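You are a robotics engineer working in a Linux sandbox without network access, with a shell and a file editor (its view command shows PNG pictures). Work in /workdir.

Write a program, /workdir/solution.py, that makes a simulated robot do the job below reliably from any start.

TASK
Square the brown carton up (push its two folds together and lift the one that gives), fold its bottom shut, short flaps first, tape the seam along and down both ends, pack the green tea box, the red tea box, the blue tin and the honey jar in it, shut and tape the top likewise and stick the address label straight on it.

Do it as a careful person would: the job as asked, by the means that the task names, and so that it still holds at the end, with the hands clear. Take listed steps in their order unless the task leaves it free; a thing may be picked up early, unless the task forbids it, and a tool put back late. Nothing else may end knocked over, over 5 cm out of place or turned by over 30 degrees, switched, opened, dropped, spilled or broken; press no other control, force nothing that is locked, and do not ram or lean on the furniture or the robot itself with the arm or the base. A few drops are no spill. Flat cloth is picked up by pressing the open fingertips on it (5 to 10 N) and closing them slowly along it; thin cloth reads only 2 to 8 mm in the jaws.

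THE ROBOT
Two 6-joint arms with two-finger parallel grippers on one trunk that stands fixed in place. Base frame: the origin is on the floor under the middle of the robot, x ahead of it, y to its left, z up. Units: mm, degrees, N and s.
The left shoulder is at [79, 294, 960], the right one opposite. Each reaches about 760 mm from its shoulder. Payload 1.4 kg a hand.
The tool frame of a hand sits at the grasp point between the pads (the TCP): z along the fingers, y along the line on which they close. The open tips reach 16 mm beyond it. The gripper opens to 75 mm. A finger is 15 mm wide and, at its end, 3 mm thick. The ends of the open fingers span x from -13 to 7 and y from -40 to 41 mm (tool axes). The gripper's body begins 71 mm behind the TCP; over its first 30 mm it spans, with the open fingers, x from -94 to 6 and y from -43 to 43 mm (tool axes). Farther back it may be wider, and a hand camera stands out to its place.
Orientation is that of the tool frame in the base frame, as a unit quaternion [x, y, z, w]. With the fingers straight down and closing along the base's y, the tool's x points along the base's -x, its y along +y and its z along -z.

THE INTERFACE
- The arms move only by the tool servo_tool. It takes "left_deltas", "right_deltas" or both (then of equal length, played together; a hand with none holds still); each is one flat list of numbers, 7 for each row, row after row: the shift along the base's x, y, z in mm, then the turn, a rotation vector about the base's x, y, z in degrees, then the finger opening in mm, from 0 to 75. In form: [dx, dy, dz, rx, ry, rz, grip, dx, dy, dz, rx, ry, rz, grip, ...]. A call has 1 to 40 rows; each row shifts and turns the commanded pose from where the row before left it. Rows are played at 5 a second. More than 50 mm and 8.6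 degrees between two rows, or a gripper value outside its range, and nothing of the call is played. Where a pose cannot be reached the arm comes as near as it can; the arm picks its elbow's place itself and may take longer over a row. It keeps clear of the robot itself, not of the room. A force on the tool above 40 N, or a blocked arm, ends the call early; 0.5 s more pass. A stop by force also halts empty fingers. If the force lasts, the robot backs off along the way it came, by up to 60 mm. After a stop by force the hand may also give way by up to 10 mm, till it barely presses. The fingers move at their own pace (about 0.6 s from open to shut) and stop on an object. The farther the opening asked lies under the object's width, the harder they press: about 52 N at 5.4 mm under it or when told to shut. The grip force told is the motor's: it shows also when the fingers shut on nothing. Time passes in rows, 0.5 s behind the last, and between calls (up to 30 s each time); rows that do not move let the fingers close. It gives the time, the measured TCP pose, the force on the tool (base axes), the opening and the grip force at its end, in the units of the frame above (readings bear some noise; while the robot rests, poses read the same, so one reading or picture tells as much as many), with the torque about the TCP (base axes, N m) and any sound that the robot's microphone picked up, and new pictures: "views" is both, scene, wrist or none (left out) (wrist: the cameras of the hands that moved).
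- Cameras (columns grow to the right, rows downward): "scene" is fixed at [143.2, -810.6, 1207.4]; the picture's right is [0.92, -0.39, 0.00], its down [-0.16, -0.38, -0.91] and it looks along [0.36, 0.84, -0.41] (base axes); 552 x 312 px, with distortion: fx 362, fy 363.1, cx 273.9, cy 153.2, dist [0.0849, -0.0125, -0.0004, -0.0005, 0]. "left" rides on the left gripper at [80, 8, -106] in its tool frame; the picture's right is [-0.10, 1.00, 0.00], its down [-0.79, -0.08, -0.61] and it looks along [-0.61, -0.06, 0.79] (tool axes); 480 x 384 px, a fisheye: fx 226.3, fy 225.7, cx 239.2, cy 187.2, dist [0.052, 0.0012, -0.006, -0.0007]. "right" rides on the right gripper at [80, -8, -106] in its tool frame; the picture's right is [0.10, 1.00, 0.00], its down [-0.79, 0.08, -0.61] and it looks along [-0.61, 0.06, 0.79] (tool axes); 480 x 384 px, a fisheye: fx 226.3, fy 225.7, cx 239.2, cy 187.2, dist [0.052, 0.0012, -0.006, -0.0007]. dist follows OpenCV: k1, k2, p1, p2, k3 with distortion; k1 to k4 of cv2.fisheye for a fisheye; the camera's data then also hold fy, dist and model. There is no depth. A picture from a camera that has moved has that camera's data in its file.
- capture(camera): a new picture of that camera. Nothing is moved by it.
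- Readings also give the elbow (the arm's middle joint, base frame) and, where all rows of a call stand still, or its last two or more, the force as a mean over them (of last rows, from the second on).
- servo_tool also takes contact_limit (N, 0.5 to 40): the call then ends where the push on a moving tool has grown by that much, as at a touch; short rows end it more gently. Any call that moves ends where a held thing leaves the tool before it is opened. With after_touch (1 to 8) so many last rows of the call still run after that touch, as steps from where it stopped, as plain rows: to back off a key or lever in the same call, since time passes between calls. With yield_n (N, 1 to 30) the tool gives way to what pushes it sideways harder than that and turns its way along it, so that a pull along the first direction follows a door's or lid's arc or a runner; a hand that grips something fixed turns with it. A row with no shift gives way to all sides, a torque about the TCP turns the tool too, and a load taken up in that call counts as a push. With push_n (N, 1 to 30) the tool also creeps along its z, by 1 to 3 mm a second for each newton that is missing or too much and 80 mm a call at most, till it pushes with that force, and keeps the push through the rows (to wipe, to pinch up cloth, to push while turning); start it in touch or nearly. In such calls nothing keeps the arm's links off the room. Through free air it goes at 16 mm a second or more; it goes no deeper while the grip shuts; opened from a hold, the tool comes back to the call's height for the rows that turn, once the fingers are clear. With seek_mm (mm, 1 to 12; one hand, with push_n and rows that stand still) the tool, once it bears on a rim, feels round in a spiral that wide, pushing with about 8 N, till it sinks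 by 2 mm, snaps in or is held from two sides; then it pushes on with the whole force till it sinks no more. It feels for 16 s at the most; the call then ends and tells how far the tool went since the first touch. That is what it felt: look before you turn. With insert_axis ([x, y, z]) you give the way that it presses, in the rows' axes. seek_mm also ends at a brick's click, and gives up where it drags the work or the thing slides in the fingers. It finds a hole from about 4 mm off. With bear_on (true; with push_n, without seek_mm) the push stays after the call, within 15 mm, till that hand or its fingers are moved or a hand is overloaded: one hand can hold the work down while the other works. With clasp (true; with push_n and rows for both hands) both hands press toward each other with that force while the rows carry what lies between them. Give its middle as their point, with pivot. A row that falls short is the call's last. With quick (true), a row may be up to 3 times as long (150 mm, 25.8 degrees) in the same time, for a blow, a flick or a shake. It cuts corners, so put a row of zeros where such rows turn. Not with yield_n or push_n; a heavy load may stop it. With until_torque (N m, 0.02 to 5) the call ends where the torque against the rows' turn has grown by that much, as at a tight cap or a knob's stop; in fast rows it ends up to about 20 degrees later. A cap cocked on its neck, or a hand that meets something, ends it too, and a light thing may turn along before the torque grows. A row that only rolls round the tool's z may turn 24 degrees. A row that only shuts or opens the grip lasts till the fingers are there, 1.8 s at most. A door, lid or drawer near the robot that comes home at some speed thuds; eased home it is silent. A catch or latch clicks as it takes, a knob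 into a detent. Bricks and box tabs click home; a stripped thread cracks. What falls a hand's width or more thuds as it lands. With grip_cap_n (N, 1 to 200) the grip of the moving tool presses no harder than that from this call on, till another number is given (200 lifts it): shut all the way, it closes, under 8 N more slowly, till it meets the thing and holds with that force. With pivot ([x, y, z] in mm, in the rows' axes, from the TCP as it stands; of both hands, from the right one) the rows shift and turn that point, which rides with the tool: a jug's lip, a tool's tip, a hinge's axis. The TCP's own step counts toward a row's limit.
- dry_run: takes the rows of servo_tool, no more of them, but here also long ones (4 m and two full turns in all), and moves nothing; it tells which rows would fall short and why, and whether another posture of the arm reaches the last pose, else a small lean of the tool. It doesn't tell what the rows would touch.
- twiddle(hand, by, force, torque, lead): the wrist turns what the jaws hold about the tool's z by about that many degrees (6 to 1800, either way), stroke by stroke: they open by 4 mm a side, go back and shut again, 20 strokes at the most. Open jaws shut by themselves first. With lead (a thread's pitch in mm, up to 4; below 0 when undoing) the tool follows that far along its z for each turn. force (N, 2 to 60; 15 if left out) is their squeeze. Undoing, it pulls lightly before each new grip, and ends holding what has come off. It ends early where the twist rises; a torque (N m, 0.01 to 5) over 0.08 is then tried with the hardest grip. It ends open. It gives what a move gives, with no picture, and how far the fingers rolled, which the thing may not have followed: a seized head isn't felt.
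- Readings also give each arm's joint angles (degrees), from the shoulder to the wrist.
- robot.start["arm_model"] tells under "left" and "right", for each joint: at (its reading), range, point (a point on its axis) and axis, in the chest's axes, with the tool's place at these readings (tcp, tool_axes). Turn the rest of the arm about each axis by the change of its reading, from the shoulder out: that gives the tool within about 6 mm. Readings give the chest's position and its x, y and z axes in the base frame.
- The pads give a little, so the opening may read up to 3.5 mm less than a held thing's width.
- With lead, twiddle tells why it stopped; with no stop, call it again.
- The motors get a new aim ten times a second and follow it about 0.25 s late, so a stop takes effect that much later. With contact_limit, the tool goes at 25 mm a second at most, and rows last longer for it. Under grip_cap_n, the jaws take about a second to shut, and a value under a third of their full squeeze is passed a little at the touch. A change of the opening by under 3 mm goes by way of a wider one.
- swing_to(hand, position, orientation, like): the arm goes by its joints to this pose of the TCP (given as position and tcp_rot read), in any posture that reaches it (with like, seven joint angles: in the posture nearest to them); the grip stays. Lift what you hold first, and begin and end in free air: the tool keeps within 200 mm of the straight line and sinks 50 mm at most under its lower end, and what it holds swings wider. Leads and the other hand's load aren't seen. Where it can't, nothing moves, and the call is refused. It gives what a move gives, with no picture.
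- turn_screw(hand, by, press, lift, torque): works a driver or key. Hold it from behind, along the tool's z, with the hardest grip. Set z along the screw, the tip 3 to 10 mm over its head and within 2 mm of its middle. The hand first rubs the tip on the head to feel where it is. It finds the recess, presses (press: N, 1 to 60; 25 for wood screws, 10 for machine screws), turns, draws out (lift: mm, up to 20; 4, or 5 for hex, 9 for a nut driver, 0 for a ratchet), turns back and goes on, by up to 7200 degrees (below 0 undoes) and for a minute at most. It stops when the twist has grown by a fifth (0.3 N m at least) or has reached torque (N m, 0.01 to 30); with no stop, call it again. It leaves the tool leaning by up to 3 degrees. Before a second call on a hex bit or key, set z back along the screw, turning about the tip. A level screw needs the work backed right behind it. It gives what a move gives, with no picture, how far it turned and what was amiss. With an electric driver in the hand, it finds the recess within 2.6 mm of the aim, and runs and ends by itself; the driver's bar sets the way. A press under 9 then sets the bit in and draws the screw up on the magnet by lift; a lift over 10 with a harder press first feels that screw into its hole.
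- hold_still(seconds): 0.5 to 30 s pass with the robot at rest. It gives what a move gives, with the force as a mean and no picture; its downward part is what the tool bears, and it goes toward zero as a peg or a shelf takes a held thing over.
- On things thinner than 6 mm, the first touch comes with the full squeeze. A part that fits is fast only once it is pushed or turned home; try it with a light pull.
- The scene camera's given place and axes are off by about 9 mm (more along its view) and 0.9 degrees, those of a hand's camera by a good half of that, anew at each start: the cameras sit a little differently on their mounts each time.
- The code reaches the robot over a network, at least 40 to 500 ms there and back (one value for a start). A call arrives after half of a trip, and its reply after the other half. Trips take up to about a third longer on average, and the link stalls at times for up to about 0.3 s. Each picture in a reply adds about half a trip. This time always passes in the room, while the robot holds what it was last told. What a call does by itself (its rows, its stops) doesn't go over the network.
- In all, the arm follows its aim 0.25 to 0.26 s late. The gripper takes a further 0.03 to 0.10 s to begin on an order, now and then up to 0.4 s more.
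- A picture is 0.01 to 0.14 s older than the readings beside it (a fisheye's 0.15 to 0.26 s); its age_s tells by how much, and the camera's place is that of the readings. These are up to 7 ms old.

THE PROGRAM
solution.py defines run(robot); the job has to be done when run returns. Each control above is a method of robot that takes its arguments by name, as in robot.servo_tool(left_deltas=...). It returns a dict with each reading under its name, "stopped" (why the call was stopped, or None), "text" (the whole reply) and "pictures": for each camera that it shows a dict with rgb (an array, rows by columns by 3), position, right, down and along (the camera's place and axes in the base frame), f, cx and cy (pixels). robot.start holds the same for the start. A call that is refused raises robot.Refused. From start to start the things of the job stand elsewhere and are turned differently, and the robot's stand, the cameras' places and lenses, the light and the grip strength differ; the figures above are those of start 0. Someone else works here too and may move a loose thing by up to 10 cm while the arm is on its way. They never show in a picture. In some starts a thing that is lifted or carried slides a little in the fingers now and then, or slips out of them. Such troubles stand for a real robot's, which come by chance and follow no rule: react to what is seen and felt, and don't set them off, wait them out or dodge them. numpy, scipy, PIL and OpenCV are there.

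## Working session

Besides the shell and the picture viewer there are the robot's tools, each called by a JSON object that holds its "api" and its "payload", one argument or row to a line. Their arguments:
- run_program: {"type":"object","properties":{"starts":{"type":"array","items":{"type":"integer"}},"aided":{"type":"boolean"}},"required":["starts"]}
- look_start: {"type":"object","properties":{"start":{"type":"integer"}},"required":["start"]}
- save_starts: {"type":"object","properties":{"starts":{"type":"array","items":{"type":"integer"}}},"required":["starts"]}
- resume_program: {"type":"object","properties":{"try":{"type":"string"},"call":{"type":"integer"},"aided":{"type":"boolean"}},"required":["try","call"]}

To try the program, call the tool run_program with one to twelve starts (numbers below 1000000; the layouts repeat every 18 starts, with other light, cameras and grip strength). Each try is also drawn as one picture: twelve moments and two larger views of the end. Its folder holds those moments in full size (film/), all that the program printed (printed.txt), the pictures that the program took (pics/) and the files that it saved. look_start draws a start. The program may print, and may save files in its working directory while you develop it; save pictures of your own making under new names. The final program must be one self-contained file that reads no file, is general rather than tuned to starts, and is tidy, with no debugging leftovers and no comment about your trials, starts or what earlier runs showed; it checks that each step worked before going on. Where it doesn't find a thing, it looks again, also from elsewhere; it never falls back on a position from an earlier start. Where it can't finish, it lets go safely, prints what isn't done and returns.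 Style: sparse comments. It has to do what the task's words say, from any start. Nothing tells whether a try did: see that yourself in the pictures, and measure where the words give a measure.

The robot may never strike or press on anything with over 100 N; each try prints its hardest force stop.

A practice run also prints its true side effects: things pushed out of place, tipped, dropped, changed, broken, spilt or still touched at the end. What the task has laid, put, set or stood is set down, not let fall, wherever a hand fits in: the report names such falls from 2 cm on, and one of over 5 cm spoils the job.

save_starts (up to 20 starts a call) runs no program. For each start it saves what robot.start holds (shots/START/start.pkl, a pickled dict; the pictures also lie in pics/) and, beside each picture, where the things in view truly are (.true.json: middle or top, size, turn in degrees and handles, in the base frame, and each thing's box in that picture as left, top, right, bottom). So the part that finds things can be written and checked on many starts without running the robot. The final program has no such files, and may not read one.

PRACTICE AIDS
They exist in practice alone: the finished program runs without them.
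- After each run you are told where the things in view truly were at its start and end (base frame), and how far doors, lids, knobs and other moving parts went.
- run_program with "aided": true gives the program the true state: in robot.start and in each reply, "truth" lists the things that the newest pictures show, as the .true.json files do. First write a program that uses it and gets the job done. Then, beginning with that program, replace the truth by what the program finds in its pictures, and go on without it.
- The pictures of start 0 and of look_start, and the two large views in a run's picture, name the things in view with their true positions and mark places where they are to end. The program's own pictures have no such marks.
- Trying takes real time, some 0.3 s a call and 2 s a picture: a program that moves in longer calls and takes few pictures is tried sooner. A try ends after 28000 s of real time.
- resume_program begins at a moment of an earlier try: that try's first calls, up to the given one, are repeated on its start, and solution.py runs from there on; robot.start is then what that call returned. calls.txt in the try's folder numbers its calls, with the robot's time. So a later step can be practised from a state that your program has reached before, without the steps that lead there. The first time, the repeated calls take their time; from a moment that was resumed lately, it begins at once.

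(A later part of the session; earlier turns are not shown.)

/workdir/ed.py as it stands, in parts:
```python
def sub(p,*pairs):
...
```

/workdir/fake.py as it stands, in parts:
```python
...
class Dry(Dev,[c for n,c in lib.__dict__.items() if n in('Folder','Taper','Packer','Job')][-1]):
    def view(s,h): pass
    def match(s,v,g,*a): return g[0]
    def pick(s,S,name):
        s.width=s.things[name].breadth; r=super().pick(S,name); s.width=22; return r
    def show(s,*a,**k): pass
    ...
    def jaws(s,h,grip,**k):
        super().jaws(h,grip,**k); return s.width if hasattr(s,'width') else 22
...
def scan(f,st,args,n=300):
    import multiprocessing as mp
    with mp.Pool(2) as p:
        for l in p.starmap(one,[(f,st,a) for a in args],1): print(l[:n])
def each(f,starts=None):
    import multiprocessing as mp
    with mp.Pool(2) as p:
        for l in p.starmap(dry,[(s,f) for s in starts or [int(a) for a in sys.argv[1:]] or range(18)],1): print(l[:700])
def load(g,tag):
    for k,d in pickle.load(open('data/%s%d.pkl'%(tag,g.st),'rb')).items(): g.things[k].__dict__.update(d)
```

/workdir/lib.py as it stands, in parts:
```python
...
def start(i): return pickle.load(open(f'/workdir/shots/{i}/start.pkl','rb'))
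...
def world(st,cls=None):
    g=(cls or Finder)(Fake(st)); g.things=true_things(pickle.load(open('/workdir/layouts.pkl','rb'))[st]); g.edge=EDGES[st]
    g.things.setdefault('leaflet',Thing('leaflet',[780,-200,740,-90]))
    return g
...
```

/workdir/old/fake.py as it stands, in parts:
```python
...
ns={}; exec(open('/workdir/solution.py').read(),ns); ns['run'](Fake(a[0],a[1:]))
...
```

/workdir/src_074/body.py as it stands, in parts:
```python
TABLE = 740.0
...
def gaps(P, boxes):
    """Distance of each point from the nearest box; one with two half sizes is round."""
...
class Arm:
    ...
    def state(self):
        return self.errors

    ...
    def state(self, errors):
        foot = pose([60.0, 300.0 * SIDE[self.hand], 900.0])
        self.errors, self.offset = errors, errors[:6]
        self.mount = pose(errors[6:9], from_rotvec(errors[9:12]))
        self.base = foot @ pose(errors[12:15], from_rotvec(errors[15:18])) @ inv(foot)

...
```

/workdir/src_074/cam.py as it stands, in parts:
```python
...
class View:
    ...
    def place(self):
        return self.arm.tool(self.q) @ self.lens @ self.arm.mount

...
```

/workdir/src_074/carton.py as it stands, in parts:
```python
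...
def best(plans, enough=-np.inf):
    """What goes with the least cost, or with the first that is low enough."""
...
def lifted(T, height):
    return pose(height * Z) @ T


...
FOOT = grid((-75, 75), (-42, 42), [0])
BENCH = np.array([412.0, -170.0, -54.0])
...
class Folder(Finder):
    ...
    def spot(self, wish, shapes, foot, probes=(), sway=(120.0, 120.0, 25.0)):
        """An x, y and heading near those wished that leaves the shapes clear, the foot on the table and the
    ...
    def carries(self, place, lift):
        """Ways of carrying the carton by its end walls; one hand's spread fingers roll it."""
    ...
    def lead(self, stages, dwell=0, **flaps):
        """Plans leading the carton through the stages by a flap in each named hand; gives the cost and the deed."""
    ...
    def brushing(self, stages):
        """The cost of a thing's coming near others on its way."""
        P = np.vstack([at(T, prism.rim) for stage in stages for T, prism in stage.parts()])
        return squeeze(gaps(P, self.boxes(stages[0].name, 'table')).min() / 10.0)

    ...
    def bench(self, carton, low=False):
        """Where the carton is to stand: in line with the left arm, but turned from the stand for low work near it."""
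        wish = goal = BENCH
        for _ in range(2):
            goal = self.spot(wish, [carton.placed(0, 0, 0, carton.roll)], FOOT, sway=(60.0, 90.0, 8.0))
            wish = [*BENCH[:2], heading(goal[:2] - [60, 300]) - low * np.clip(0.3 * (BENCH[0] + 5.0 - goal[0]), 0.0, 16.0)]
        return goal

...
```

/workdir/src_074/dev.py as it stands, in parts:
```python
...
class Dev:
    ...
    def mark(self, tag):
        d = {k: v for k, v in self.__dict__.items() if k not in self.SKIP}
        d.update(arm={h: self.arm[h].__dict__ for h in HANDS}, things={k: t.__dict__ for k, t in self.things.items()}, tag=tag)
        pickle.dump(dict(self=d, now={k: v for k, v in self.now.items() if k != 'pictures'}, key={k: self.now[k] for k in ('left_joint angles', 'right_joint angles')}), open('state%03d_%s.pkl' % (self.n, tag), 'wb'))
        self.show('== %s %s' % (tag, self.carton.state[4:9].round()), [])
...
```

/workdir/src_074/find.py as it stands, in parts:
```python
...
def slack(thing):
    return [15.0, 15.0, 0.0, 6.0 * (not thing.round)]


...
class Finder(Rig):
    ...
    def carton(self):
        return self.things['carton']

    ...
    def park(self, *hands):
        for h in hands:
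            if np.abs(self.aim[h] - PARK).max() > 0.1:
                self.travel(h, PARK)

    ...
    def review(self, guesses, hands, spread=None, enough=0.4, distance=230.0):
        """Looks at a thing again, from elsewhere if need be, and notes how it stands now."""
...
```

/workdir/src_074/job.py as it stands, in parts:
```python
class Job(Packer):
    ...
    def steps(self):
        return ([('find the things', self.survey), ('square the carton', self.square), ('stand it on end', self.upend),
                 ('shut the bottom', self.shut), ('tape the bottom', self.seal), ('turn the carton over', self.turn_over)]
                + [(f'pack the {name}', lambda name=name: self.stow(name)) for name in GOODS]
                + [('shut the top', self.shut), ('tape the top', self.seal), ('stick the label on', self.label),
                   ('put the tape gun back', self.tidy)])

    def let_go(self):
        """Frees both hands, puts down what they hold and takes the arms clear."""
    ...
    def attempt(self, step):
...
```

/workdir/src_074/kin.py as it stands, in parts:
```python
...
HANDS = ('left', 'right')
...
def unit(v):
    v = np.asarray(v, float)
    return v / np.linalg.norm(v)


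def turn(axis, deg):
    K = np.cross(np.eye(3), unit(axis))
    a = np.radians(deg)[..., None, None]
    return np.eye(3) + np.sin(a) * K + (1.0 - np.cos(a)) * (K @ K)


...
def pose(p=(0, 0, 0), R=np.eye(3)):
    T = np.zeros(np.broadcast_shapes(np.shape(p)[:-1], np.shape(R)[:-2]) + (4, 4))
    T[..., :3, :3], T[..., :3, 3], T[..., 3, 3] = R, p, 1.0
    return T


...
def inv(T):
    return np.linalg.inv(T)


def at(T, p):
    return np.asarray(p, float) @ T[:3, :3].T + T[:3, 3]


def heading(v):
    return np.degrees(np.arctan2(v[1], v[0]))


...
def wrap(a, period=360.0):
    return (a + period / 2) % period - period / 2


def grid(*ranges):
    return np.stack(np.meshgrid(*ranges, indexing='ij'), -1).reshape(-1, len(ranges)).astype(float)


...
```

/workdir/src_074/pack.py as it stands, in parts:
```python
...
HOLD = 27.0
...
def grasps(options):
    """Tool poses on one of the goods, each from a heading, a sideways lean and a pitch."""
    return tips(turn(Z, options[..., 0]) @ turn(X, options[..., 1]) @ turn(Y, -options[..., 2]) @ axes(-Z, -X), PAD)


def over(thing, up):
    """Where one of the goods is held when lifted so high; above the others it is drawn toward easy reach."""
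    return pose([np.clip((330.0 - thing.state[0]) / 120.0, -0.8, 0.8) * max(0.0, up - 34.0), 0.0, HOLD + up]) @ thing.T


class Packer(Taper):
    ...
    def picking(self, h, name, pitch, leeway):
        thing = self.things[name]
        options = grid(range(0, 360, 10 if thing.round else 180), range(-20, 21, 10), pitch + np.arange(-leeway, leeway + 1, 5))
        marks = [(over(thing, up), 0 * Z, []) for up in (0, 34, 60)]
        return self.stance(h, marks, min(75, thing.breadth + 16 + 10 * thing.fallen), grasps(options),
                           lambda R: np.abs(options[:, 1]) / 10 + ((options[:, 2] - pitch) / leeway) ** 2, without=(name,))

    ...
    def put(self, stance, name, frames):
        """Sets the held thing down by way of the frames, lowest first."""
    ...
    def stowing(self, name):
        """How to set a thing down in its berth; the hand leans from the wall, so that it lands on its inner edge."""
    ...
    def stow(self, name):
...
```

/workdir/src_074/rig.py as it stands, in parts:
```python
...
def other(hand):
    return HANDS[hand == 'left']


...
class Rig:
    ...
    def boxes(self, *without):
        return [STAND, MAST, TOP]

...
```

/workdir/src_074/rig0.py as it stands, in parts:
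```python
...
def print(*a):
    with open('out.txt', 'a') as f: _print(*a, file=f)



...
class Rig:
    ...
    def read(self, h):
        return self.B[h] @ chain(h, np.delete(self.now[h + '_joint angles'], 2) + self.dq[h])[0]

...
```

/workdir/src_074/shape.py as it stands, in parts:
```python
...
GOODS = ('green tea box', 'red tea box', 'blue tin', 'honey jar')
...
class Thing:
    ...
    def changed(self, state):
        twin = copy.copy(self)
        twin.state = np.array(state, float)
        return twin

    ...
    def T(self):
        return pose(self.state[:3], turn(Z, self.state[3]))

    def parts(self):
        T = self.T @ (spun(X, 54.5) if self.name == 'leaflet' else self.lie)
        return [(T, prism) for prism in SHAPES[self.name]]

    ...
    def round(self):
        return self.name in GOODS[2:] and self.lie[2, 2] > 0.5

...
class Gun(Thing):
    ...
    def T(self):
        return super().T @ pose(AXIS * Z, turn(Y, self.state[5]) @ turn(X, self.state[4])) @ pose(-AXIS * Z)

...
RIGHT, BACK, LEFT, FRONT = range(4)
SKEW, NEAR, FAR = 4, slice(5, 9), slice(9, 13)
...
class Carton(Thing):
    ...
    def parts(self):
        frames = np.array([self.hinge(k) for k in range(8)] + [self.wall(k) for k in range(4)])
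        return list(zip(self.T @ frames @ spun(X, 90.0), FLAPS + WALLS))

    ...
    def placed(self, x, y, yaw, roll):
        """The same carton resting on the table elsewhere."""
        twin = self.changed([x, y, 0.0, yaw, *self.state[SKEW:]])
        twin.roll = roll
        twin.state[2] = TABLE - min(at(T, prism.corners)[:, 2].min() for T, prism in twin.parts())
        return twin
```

View /workdir/v/a.png

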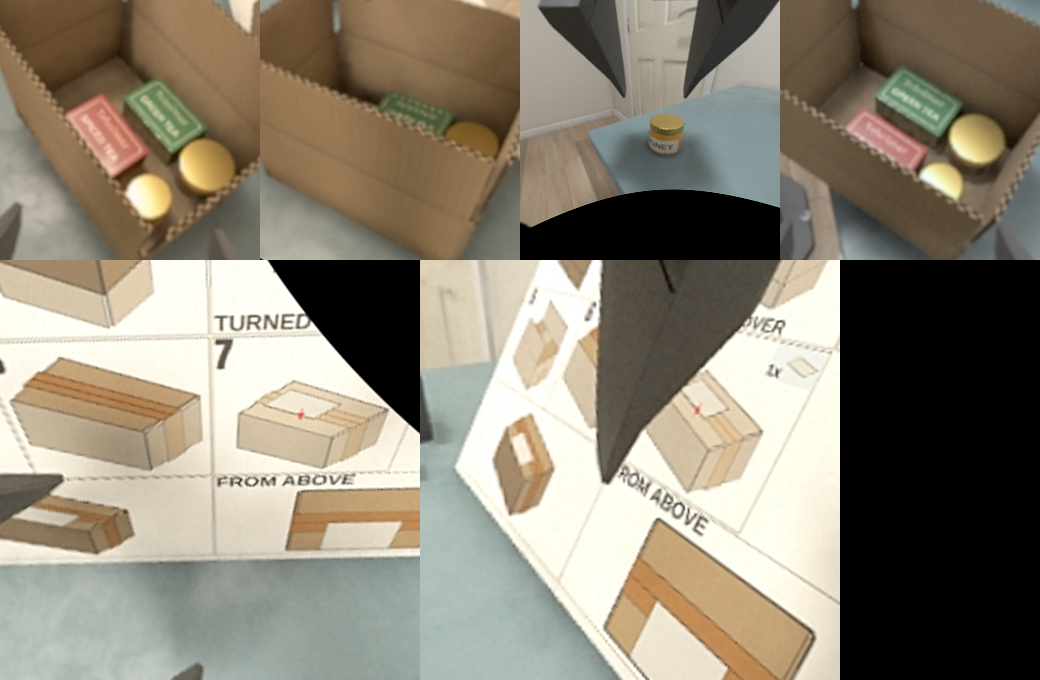

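```bash
cd /workdir && sed -n '/^class Stance/,/^class Rig/p;/def stance/,$p' src/rig.py; sed -n '/^def world/,/^def views/p' lib.py; cat fake.py | head -60; cat exp/drop4.py
```

```text
class Stance:
    """How a hand is held in a work frame. Called, it gives the joint angles that put a force on the frame's origin."""

    def __init__(self, rig, hand, grip, cost, G, spin=np.zeros(3)):
        self.rig, self.hand, self.grip, self.cost, self.G, self.spin = rig, hand, grip, cost, G, spin
        self.arm, self.point = rig.arm[hand], inv(G)[:3, 3]

    def __call__(self, frame, force=(0, 0, 0), share=0.0, back=0.0):
        G = pose(R=from_rotvec((np.clip(share, 0, 1) - 0.5) * self.spin)) @ self.G @ pose(-back * Z)
        return self.rig.reach(self.hand, frame @ G, force, self.point)

    def shapes(self, marks):
        return [(self.arm.balls(self.arm.solve(T @ pose(R=from_rotvec(t * self.spin)) @ self.G)[0], self.grip), self.arm.radii)
                for t, (T, _, _) in zip(np.linspace(-0.5, 0.5, len(marks)), marks)]

    def lag(self, frame):
        """How far the hand stays behind the frame, with what the gears give unread."""
        q, aim = self.rig.q[self.hand], self.rig.aim[self.hand]
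        return frame[:3, 3] - at(self.arm.tool(q + 0.1 * (q - aim)), self.point)

    def lack(self, frame, *ways):
        """The further force each way which would make up for the lag in these ways."""
        give = np.radians(self.arm.give(self.rig.q[self.hand], ways, self.point))
        return np.linalg.solve(1100.0 * give * STIFFNESS @ give.T + np.eye(len(ways)), ways @ self.lag(frame)).squeeze()

    def approach(self, far, near=None):
        self.rig.travel(self.hand, far, self.grip)
        self.rig.settle(**{self.hand: far if near is None else near})


class Rig:
    def stance(self, h, marks, grip, choices=POINTING, liking=lambda R: 0.0, rivals=None, swing=False, without=('carton',)):
        """The best of the choices (tool poses in a work frame) for passing marks of (frame, force, touched boxes).

        With swing, the tool may be turned about the frame's origin, and go on turning on the way.
        """
        arm, boxes = self.arm[h], self.boxes(*without)

        def costs(G, spin, keep):
            cost = liking(G[:, :3, :3]) + (np.linalg.norm(spin, axis=1) / 120.0) ** 2
            solved, margins, point = [], [], inv(G)[:, :3, 3]
            for t, (T, force, _) in zip(np.linspace(-0.5, 0.5, len(marks)), marks):
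                q, margin = arm.solve(T @ pose(R=from_rotvec(t * spin)) @ G)
                aimed = q + arm.give(q, force, point) if np.any(force) and len(G) < 1000 else q
                margins.append(np.minimum(margin, np.minimum(aimed - LOW, HIGH - aimed).min(-1) + 2))
                solved.append((q, aimed))
            cost += strain(np.min(margins, 0)) + 20.0 * np.any(np.abs(np.diff([q for q, _ in solved], axis=0)) > 130, axis=(0, 2))
            cost += 20.0 * np.maximum(0.0, np.max([arm.stretch(q, aimed - q) for q, aimed in solved], 0) - 0.9) ** 2
            order = np.argsort(cost)[:keep]
            room = np.full(len(order), 9.0)
            for k in np.roll(np.arange(len(marks)), 1):
                (q, aimed), rival = solved[k], rivals and rivals[min(k, len(rivals) - 1)]
                room = np.minimum(room, arm.clearance(q[order], grip, boxes, marks[k][2], rival))
                room = np.minimum(room, arm.leeway(aimed[order], grip))
                if aimed is not q and rival:
                    room = np.minimum(room, arm.clearance(aimed[order], grip, [], other=rival) + 1.0)
                total = cost[order] + squeeze(room)
                alive = np.argsort(total)[:max(40, len(order) // 3)]
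                order, room, total = order[alive], room[alive], total[alive]
            return total[:8], G[order[:8]], spin[order[:8]]

        cost, G, spin = costs(choices, np.zeros((len(choices), 3)), 1200)
        for spread in (8.0, 6.0, 5.0, 4.0, 2.0) * swing:
            noise = self.dice.normal(size=(2, 15 * len(G), 3)) * spread
            noise[:, :len(G)] = 0
            cost, G, spin = costs(pose(R=from_rotvec(noise[0])) @ np.tile(G, (15, 1, 1)), np.tile(spin, (15, 1)) + 2 * noise[1], 120)
        return Stance(self, h, grip, cost[0], G[0], spin[0])

    def vantage(self, h, target, distance=280.0, towards=Z):
        """Joint angles from which the hand's camera has the target in the clear part of its picture."""
        arm = self.arm[h]
        sights = pose(target, ATTITUDES[ATTITUDES[:, 2, 2] < -0.4])
        spans = np.array([0.7, 0.85, 1.0, 1.2])
        eyes = np.concatenate([sights @ pose(-distance * span * Z) for span in spans])
        q, margin = arm.solve(eyes @ spun(X, -21.0) @ inv(LENS[h]))
        cost = (4.0 * (1.0 + eyes[:, :3, 2] @ unit(towards)) + np.repeat(np.abs(spans - 1.0), len(sights))
                + 5.0 * short(margin, 6.0) + np.abs(q - self.aim[h]).max(1) / 250.0)
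        order = np.argsort(cost)[:1500]
        room = arm.clearance(q[order], self.grip[h], self.boxes(), other=self.shape(other(h)), wanted=18.0)
        return q[order[np.argmin(cost[order] + 12.0 * short(room, 2.0))]]
def world(st,cls=None):
    g=(cls or Finder)(Fake(st)); g.things=true_things(pickle.load(open('/workdir/layouts.pkl','rb'))[st]); g.edge=EDGES[st]
    g.things.setdefault('leaflet',Thing('leaflet',[780,-200,740,-90]))
    return g
def trace(k,a,b=999,F=0,hands=HANDS):
    G=np.eye(4)
    for p in glob.glob(rundir(k)+'/state*')+glob.glob(rundir(k)+'/view*')[:1]:
        e=pickle.load(open(p,'rb')); G=e.get('self',e)['gauge']; break
    for r in log(k):
        if a<=r['n']<=b:
            T={short_name(t):t for t in r['truth']}; K,s=true_carton(T)
            if K is None: continue
            K=G@K; f=lambda v:str(np.round(v).astype(int).tolist()).replace(',','')
            print(r['n'],'%.0f'%r['time_s'],*[h[0]+f(at(inv(K)@r['tool'][h],TIP))+F*f(10*push(r,h)@K[:3,:3]) for h in hands],'C'+f(K[:3,3]),f(Rot.from_matrix(K[:3,:3]).as_euler('ZYX',degrees=True)),'sk%.0f'%s,
              ' '.join('%s%.0f'%(''.join(w[0] for w in n.split()[:2]),t['now']) for n,t in sorted(T.items()) if 'flap' in n and abs(t['now'])>2 and abs(t['now']-90)>.6))
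def views(k,*ns):
import sys,os,io
from lib import *
import lib
class Dry(Dev,[c for n,c in lib.__dict__.items() if n in('Folder','Taper','Packer','Job')][-1]):
    def view(s,h): pass
    def match(s,v,g,*a): return g[0]
    def pick(s,S,name):
        s.width=s.things[name].breadth; r=super().pick(S,name); s.width=22; return r
    def show(s,*a,**k): pass
    def note(s,r): pass
    def pinches(s,h): return True
    def holds(s,h): return True
    def see_gun(s): return s.things['tape gun']
    def taped(s,x): return True
    def gauge_gun(s): return s.wield(HANDLE@spun(Y,7))
    def nipped(s,x): return True
    def heard(s,x): return True
    def jaws(s,h,grip,**k):
        super().jaws(h,grip,**k); return s.width if hasattr(s,'width') else 22
    def reach(s,h,T,force=(0,0,0),point=(0,0,0)):
        q=super().reach(h,T,force,point); s.real[tuple(q.round(4))]=super().reach(h,T); return q
    def take(s,r):
        super().take(r)
        if s.live: s.q={h:s.real.get(tuple(s.aim[h].round(4)),s.aim[h]) for h in HANDS}
    real={}
    def route(s,h,goal,grip):
        c=s.arm[h].clearance(goal,grip,[],other=s.shape(other(h)))
        if c<.3: lib.print('clash',*[f.function for f in inspect.stack()[3:7] if f.function!='approach'],h[0],'%.1f'%c)
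        return super().route(h,goal,grip)
Stance.lag=lambda s,f:np.zeros(3)
def dry(st,f):
    out=[]; lib.print=lambda *a:out.append(' '.join(' '.join(map(str,a)).split()))
    g=world(st,Dry); g.st=st; t0=time.time()
    try: g.park(*HANDS); f(g)
    except Failed as e:
        import traceback; lib.print('FAIL',e,*['%s:%d'%(t.name,t.lineno) for t in traceback.extract_tb(e.__traceback__) if 'src' in t.filename and 'rig' not in t.filename])
    return '%d cpu%.0f t%.0f '%(st,time.time()-t0,g.now['time_s'])+'; '.join(out).replace('why ','')
def one(f,st,a): return str(a)+dry(st,lambda g:f(g,*a))[1:]
def scan(f,st,args,n=300):
    import multiprocessing as mp
    with mp.Pool(2) as p:
        for l in p.starmap(one,[(f,st,a) for a in args],1): print(l[:n])
def each(f,starts=None):
    import multiprocessing as mp
    with mp.Pool(2) as p:
        for l in p.starmap(dry,[(s,f) for s in starts or [int(a) for a in sys.argv[1:]] or range(18)],1): print(l[:700])
def load(g,tag):
    for k,d in pickle.load(open('data/%s%d.pkl'%(tag,g.st),'rb')).items(): g.things[k].__dict__.update(d)


class G(Dev, Job):
    dropped = ()
    def trouble(self, e):
        import traceback
        print('#%d TROUBLE %s %s' % (self.n, str(e)[:120], ' '.join('%s:%d' % (t.name, t.lineno) for t in traceback.extract_tb(e.__traceback__)[1:])))
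    def pick(self, stance, name):
        held = super().pick(stance, name); h = stance.hand
        if held and name in self.when and name not in self.dropped:
            self.dropped += (name,); T = self.tool(h); arm = self.arm[h]
            tried = np.array([pose(T[:3, 3] + 25 * Z, turn([cd(a), sd(a), 0], 58) @ T[:3, :3]) for a in self.dice.uniform(0, 360, 30)])
            q, m = arm.solve(tried); ok = (m > 5) & (arm.clearance(q, 60, self.boxes()) > 1.2) & (np.abs(q - self.q[h]).max(1) < 100)
            if ok.any(): self.travel(h, q[ok.argmax()])
            self.jaws(h, 75.0); self.move(**{h: self.tool(h) @ pose(-30 * Z)}); self.jaws(h, 0.0)
            raise Failed('dropped ' + name)
        return held

@guarded
def run(robot):
    g = G(robot, RES)
    if not RES:
        n = int(np.sum(robot.start['pictures']['scene']['rgb'], dtype=np.int64))
        g.when = () if g.truth.get('blue tin', {}).get('centre', [0])[0] == 591 else (GOODS[n % 2], GOODS[2 + n // 2 % 2])
    for k, (name, step) in enumerate(g.steps()):
        if k < getattr(g, 'done', 0): continue
        g.attempt(step); g.done = k + 1; g.mark('s%d' % (k + 1))
        if g.done == UPTO: break
```

```bash
cd /workdir && cat > t.py <<'E'
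from fake import *
def row(x,name,yaw):
    g=world(7,Dry); g.edge=200
    for n in list(GOODS)+['label feeder']:
        if n!=name: del g.things[n]
    e=pickle.load(open('runs/073_start92/state456_s9.pkl','rb')); g.carton.__dict__.update(e['self']['things']['carton'])
    g.park(*HANDS)
    berth,_=g.stowing(name); pitch=np.degrees(np.arcsin(-berth.G[2,0])); s='%3d '%x
    for y in range(100,-401,-40):
        g.things[name].state[:]=[x,y,TABLE,yaw]; t=g.things[name]
        P=np.vstack([at(T,p.rim) for T,p in t.parts()]); L=np.abs(at(inv(g.carton.T),P)[:,:2])-[113,78]
        gap=L.max(1).min()
        if gap<0: s+='    .    '; continue
        s+=' %2d:%2.0f,%2.0f'%(min(gap,99),*[min(99,g.picking(h,name,20,40).cost) for h in HANDS])
    return s
import multiprocessing as mp
with mp.Pool(2) as p:
    for a in (('honey jar',0),('green tea box',35),('green tea box',-55)):
        print(a); print('\n'.join(p.starmap(row,[(x,*a) for x in range(580,219,-45)])))
E
time python3 t.py
```

```text
('honey jar', 0)
580  99: 0, 0 99: 0, 0 99: 0, 0 99: 0, 0 99: 0, 0 86: 0, 0 63: 1, 0 41:10, 2 18:37, 4 27:82, 1 60:99, 0 93:99, 0 99:99, 0
535  99: 0, 0 99: 0, 0 99: 0, 0 94: 0, 0 72: 0, 0 49: 1, 2 26:11, 4  4:13,11    .      2:41, 4 35:83, 1 68:99, 0 99:99, 0
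490  99: 0, 0 99: 0, 0 80: 0, 0 57: 0, 0 35: 1, 3 12: 6, 5    .        .        .        .      9:43, 5 42:97, 1 75:99, 0
445  90: 0, 0 66: 0, 0 43: 0, 0 20: 0, 1    .        .        .        .        .        .        .     16:52, 1 49:99, 0
400  98: 0, 0 65: 0, 0 33: 0, 0  1: 0, 1    .        .        .        .        .        .        .      0:19, 0 28:70, 0
355  99: 0, 0 91: 0, 0 58: 0, 0 25: 0, 0    .        .        .        .        .        .     10:12, 1 33: 4, 0 55:32, 0
310  99: 0, 0 99: 0, 0 84: 0, 0 51: 0, 0 18: 0, 1    .        .        .      1: 7, 3 24: 2, 1 47: 1, 0 70: 1, 0 92:11, 0
265  99: 0, 0 99: 0, 0 99: 0, 0 76: 0, 0 43: 0, 0 11: 1, 2    .     16: 6,10 38: 2, 1 61: 0, 0 84: 0, 0 99: 1, 0 99: 5, 0
220  99: 1, 0 99: 1, 1 99: 1, 1 99: 1, 1 69: 1, 1 36: 2, 1 30:10, 9 53: 5, 3 75: 2, 2 98: 2, 1 99: 2, 1 99: 3, 1 99: 7, 1
('green tea box', 35)
580  99: 0, 0 99: 0, 0 99: 1, 2 99: 3,10 89: 8,11 66:44, 7 44:99, 5 21:99, 6    .     24:99, 4 57:99, 0 90:99, 0 99:99, 0
535  99: 0, 0 99: 0, 1 98: 1,10 75: 2, 9 52: 3, 6 29:10, 5  7:53, 4    .        .        .     31:99, 2 64:99, 0 97:99, 0
490  99: 0, 0 83: 0, 0 61: 1, 2 38: 3, 5 15: 5, 4    .        .        .        .        .      6:99,11 39:99, 2 72:99, 0
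445  75: 0, 0 46: 0, 0 24: 1, 1  1: 2, 2    .        .        .        .        .        .        .     13:99,14 46:99, 0
400  95: 0, 0 62: 0, 0 29: 0, 0    .        .        .        .        .        .        .        .        .     20:99, 0
355  99: 0, 0 88: 0, 0 55: 0, 0 22: 2, 2    .        .        .        .        .        .        .     13:99, 0 36:99, 0
310  99: 0, 0 99: 0, 0 80: 0, 0 47: 2, 0 15: 6, 6    .        .        .        .      5:12, 1 27:59, 0 50:99, 0 73:99, 0
265  99: 0, 0 99: 0, 0 99: 0, 0 73: 1, 0 40: 2, 1  7:20,20    .        .     19: 7,12 42: 8, 6 64:33, 3 87:93, 1 99:99, 0
220  99: 1, 1 99: 1, 1 99: 1, 1 99: 1, 1 66: 2, 1 33: 3, 3 10:13,15 33:12,12 56: 7,11 79: 4, 6 99: 3, 2 99:56, 1 99:99, 1
('green tea box', -55)
580  99: 0,82 99: 0,35 99: 0, 2 99: 0, 2 99: 0, 1 83: 0, 1 60: 1, 0 37:12,10 14:42,13  8:87, 8 41:99, 5 73:99, 2 99:99, 1
535  99: 0,20 99: 0, 2 99: 0, 2 91: 0, 1 68: 0, 0 46: 2, 6 23:13,13  0:14,12    .        .     15:94, 4 48:99, 2 81:99, 0
490  99: 0, 2 99: 0, 1 77: 0, 1 54: 1, 1 31: 4,16  9:26,29    .        .        .        .        .     22:99, 3 55:99, 1
445  86: 0, 1 63: 0, 0 40: 0, 0 17: 9,10    .        .        .        .        .        .        .        .     30:99, 1
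400  79: 0, 0 46: 0, 0 13: 0, 0    .        .        .        .        .        .        .        .        .     16:83, 0
355  99: 0, 0 71: 0, 0 38: 0, 0  5: 0, 1    .        .        .        .        .        .      7:19,19 29: 6, 1 52:35, 0
310  99: 0, 0 97: 0, 0 64: 0, 0 31: 0, 0    .        .        .        .        .     21: 4, 3 44: 1, 1 66: 2, 0 89:11, 0
265  99: 0, 0 99: 0, 0 90: 0, 0 57: 0, 0 24: 2, 2    .        .     12:16,16 35:11, 3 58: 5, 1 81: 3, 0 99: 8, 0 99:18, 0
220  99: 1, 1 99: 1, 1 99: 2, 1 82: 5, 1 49: 7, 6 17:14,11 27:17,13 49:17, 4 72:16, 2 95:32, 1 99:72, 1 99:91, 1 99:92, 1
real	0m41.375s
user	1m14.028s
sys	0m2.954s
```

```bash
cd /workdir; diff -rq src src_074; grep -H "why pick l" runs/0{69,70,71,72,73}_*/out.txt | grep -v 073_start92 | sed 's/runs.//;s/.out.txt:why pick//' | sort -k3 -n -r | head -12; grep -n "def turn" -A8 src/kin.py; cat ed.py; cat t3.py
```

```text
072_start92 l 165.1 2:lee=-2.0 2:room2=-6.3
072_start92 l 165.1 2:lee=-2.0 2:room2=-6.3
072_start92 l 165.1 2:lee=-2.0 2:room2=-6.3
072_start92 l 165.1 2:lee=-2.0 2:room2=-6.3
069_start65 l 28.3 0:room60=-2.0
071_start38 l 2.9 2:room29=0.1
073_start125 l 2.8 0:room1=0.4
073_start119 l 2.6
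073_start122 l 2.3
073_start122 l 1.8
19:def turn(axis, deg):
20-    K = np.cross(np.eye(3), unit(axis))
21-    a = np.radians(deg)[..., None, None]
22-    return np.eye(3) + np.sin(a) * K + (1.0 - np.cos(a)) * (K @ K)
23-
24-
25-def rotvec(R):
26-    return Rot.from_matrix(R).as_rotvec(degrees=True)
27-
def sub(p,*pairs):
    p=p if '.' in p else '/workdir/src/%s.py'%p
    s=open(p).read()
    for a,b in zip(pairs[::2],pairs[1::2]):
        if '…' in a:
            x,y=a.split('…'); i=s.index(x); j=s.index(y,i+len(x))+len(y); s=s[:i]+b+s[j:]
        else:
            assert a in s,a
            s=s.replace(a,b)
    open(p,'w').write(s)
from fake import *
def f(g):
    g.why=2.5
    for k,(n,s) in enumerate(g.steps()[1:]):
        s()
        if k in (0,): lib.print(k,g.carton.place[:3].round())
each(f)
```

```bash
cd /workdir && cat > t.py <<'E'
from ed import sub
sub('find',
"self.things, self.edge, self.idle = {}, None, {}", "self.things, self.edge, self.idle, self.confirmed = {}, None, {}, None",
'''        before = self.things[name]
        self.jaws(h, self.grip[h], views='wrist')…        return False
''','''        before, confirmed, self.confirmed = self.things[name], self.confirmed, None
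        same = lambda thing: thing and np.abs(wrap(thing.state - before.state)).max() < 8.0
        self.jaws(h, self.grip[h], views='wrist')
        thing = self.match([self.view(h)], [before], slack(before), 0.4)
        if same(thing):
            self.things[name] = thing
        elif before is not confirmed:
            if same(self.review([thing or before], [h])):
                self.confirmed = self.things[name]
            return False
        return True
''')
sub('carton',
'''    def align(self, low):''','''    def bring(self, goal):
        """Moves the standing carton, by a long flap or, if these are half shut, by its end walls."""
        leads = (self.lead(self.stages([*goal, 0.0], 8.0), **{h: k}) for h in HANDS for k in (BACK, FRONT))
        gaping = self.carton.state[[5 + BACK, 5 + FRONT]].sum() < 86.0
        best(leads if gaping else self.carries([*goal, 0.0], 12.0), 1.5)()

    def align(self, low):''',
'''            stages = self.stages([*goal, 0.0], 8.0)
            if abs(self.carton.state[SKEW] - 90.5) > 4.0 and not self.carton.closed:
''','''            if abs(self.carton.state[SKEW] - 90.5) > 4.0 and not self.carton.closed:
                stages = self.stages([*goal, 0.0], 8.0)
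''',
'''                leads = (self.lead(stages, **{h: k})…1.5)()
''','''                self.bring(goal)
''')
sub('pack',
"    load = lost = None\n","    load, lost, aside = None, None, False\n",
'''    def relay(self, name, pitch):…        self.park('left')
''','''    def fetching(self, name):
        stances = [self.picking(h, name, 20, 40) for h in HANDS]
        return min(stances, key=lambda stance: stance.cost + 3.0 * (stance.hand == 'right'))

    def make_way(self, name):
        """Moves the carton aside, if that lets a hand get at the thing."""
        carton, plans = self.carton, [(self.fetching(name).cost - 2.0, None)]
        for way in turn(Z, np.arange(0.0, 360.0, 45.0))[:, :, 0]:
            goal = self.spot(carton.place[:3] + 90.0 * way, [carton.placed(0, 0, 0, 0.0)], FOOT, sway=(40.0, 40.0, 8.0))
            self.things['carton'] = carton.placed(*goal, 0.0)
            plans.append((self.fetching(name).cost + self.brushing([self.carton]) + np.linalg.norm(goal - BENCH) / 200.0, goal))
        self.things['carton'], goal = carton, best(plans)
        if goal is not None:
            self.aside = True
            self.bring(goal)

    def relay(self, name, pitch):
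        """Sets a thing down where the right hand can take it as it needs to."""
        if self.fetching(name).cost > 4.0:
            self.make_way(name)
        stance = self.fetching(name)
        self.park(other(stance.hand))
        if self.pick(stance, name):
            y = stance.G[:3, 1]
            stance.G = pose(R=turn(np.cross(y, Z), -np.degrees(np.arcsin(y[2])))) @ stance.G
            thing = self.load[1].changed([0, 0, TABLE, -heading(-stance.G[:3, 0])])
            probes = [(h, lifted(T, up)[None], thing.breadth + 16, 0 * Z) for up in (HOLD, HOLD + 60) for h, T in
                      ((stance.hand, thing.T @ stance.G), ('right', lifted(grasps(np.array([180, 0, pitch])), TABLE)))]
            x, y, yaw = self.spot([330, 30, -50], [thing], grid((-30, 30), (-20, 20), [0]), probes, (150.0, 150.0, 50.0))
            thing.state += [x, y, 0, yaw]
            self.put(stance, name, [over(thing, up) for up in (0, 25, 60)])
            self.things[name] = thing
            if self.aside:
                self.align(True)
                self.aside = False
        self.park('left')
''',
'''            if stance.cost > 2.0:
                self.park('right')
''','''            if stance.cost > 2.0 or self.aside:
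''')
E
python3 t.py; cat > t.py <<'E'
from fake import *
def f(g,name,x,y,yaw):
    g.edge=200; g.why=2.5
    for n in list(GOODS):
        if n!=name: del g.things[n]
    e=pickle.load(open('runs/073_start92/state456_s9.pkl','rb')); g.carton.__dict__.update(e['self']['things']['carton'])
    g.things[name].state[:]=[x,y,TABLE,yaw]
    b=g.bring; g.bring=lambda goal:(lib.print('bring',goal.round()),b(goal))
    p=g.put; g.put=lambda S,n,F:(lib.print('put',S.hand[0],F[0][:2,3].round(),'%.0f'%heading(F[0][:3,0])),p(S,n,F))
    g.stow(name)
H,G='honey jar','green tea box'
scan(f,2,[(H,474,-93,0),(H,535,-180,0),(H,490,-300,0),(H,265,-180,0),(H,400,-350,0),(G,490,-300,35),(G,310,-60,35),(G,265,-220,35),(G,400,-380,35),(G,445,-380,-55),(G,355,-300,-55),(G,265,-180,-55),(G,490,-100,-55),(G,220,-100,-55)],420)
E
time python3 t.py
```

```text
('honey jar', 474, -93, 0) cpu27 t130 bring [ 323. -180. -56.]; put l [333. 52.] -10; bring [ 412. -170. -55.]; put r [ 431. -245.] -55
('honey jar', 535, -180, 0) cpu49 t226 bring [ 344. -117. -55.]; put r [488. -52.] -1; bring [ 412. -170. -55.]; bring [ 324. -170. -55.]; put l [330. 67.] 20; bring [ 412. -170. -55.]; put r [ 431. -245.] -55
('honey jar', 490, -300, 0) cpu23 t146 bring [399. -94. -55.]; put r [336. 120.] -48; bring [ 412. -170. -55.]; put r [ 431. -245.] -55
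('honey jar', 265, -180, 0) cpu24 t136 bring [ 435. -129. -56.]; put l [285. 137.] 14; bring [ 412. -170. -55.]; put r [ 431. -245.] -55
('honey jar', 400, -350, 0) cpu3 t51 put r [ 425. -255.] -55
('green tea box', 490, -300, 35) cpu20 t141 bring [399. -94. -55.]; put r [325. 120.] -27; bring [ 412. -170. -55.]; put r [ 435. -149.] -55
('green tea box', 310, -60, 35) cpu16 t137 bring [ 408. -270. -55.]; put l [330. 30.] -50; bring [ 412. -170. -55.]; put r [ 435. -149.] -55
('green tea box', 265, -220, 35) cpu17 t128 bring [ 435. -129. -56.]; put l [290. 103.] -50; bring [ 412. -170. -55.]; put r [ 435. -149.] -55
('green tea box', 400, -380, 35) cpu4 t79 put r [341. 52.] -35; put r [ 431. -159.] -55
('green tea box', 445, -380, -55) cpu3 t76 put r [293. 67.] -43; put r [ 431. -159.] -55
('green tea box', 355, -300, -55) cpu17 t130 bring [ 435. -129. -56.]; put l [310. 72.] -51; bring [ 412. -170. -55.]; put r [ 435. -149.] -55
('green tea box', 265, -180, -55) cpu17 t125 bring [ 435. -129. -56.]; put l [293. 72.] -49; bring [ 412. -170. -55.]; put r [ 435. -149.] -55
('green tea box', 490, -100, -55) cpu17 t125 bring [ 323. -180. -56.]; put l [319. 52.] -50; bring [ 412. -170. -55.]; put r [ 435. -149.] -55
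('green tea box', 220, -100, -55) cpu17 t129 bring [ 435. -129. -56.]; put l [291. 123.] -51; bring [ 412. -170. -55.]; put r [ 435. -149.] -55
real	2m8.867s
user	3m50.553s
sys	0m10.239s
```

```bash
cd /workdir && cat > exp/near.py <<'E'


class G(Dev, Job):
    def trouble(self, e):
        import traceback
        print('#%d TROUBLE %s %s' % (self.n, str(e)[:120], ' '.join('%s:%d' % (t.name, t.lineno) for t in traceback.extract_tb(e.__traceback__)[1:])))
    def bring(self, goal):
        self.show('BRING %s' % np.round(goal), []); super().bring(goal)
    def plant(self, name):
        carton, thing = self.carton, self.things[name]; home = carton.place[:3]
        S = [s for s in [self.picking(h, name, 20, 40) for h in HANDS] if s.cost < 2.0]
        for _ in range(400 * bool(S)):
            s = S[self.dice.integers(len(S))]
            p = self.dice.uniform([-175, -140], [175, 140]); t = thing.changed([*at(carton.T, [*p, 0])[:2], TABLE, self.dice.uniform(-180, 180)])
            P = np.vstack([at(T, q.rim) for T, q in t.parts()]); gap = (np.abs(at(inv(carton.T), P)[:, :2]) - [113, 78]).max(1).min()
            if not 14 < gap < 32 or t.state[0] < self.edge + 45 or gaps(P, self.boxes(name, 'carton', 'table')).min() < 35: continue
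            self.things[name] = t; cramped = self.fetching(name).cost
            away = unit(carton.T[:3, :2] @ (np.clip(p, [-110, -75], [110, 75]) - p))
            if cramped > 4:
                self.things[name] = thing
                goal = self.spot(home + 90 * away, [carton.placed(0, 0, 0, 0.0)], FOOT, sway=(40.0, 40.0, 8.0))
                self.things['carton'] = carton.placed(*goal, 0.0)
                cost = self.stance(s.hand, [(over(t, up), 0 * Z, []) for up in (0, 34, 60)], s.grip, s.G[None], without=(name,)).cost
            self.things['carton'], self.things[name] = carton, thing
            if cramped > 4 and cost < 1.5: break
        else: return print('NO PLANT', name)
        print('PLANT', name, t.state.round(), '%.0f' % cramped)
        self.bring(goal); self.park(other(s.hand))
        if self.pick(s, name):
            self.put(s, name, [over(t, up) for up in (0, 25, 60)]); self.things[name] = t
        self.park(*HANDS); self.bring(home); print('PLANTED')

@guarded
def run(robot):
    g = G(robot, RES)
    n = int(np.sum(robot.start['pictures']['scene']['rgb'], dtype=np.int64)) if not RES else 0
    for k, (name, step) in enumerate(g.steps()):
        if k < getattr(g, 'done', 0): continue
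        if k in (6 + n % 2, 8 + n // 2 % 2):
            try: g.plant(GOODS[k - 6])
            except g.troubles as e: g.trouble(e); g.let_go()
        g.attempt(step); g.done = k + 1; g.mark('s%d' % (k + 1))
        if g.done == UPTO: break
E
cat > t.py <<'E'
from fake import *
src=open('exp/near.py').read().split('@guarded')[0]; ns=dict(lib.__dict__); exec(src,ns)
def f(g):
    ns['print']=lib.print
    e=pickle.load(open('runs/073_start92/state456_s9.pkl','rb')); g.carton.__dict__.update(e['self']['things']['carton']); g.why=2.5
    g.things['carton']=g.carton.placed(*g.bench(g.carton,True),0.0)
    ns['G'].plant(g,GOODS[0]); g.stow(GOODS[0])
each(f,[5,15])
E
time python3 t.py; ./mk 0 10 exp/near.py
```

```text
5 cpu29 t221 PLANT green tea box [ 542. -132. 740. -47.] 21; PLANTED
15 cpu29 t221 PLANT green tea box [ 542. -132. 740. -47.] 21; PLANTED
18:16:31
real	0m31.825s
user	0m56.373s
sys	0m3.666s
```

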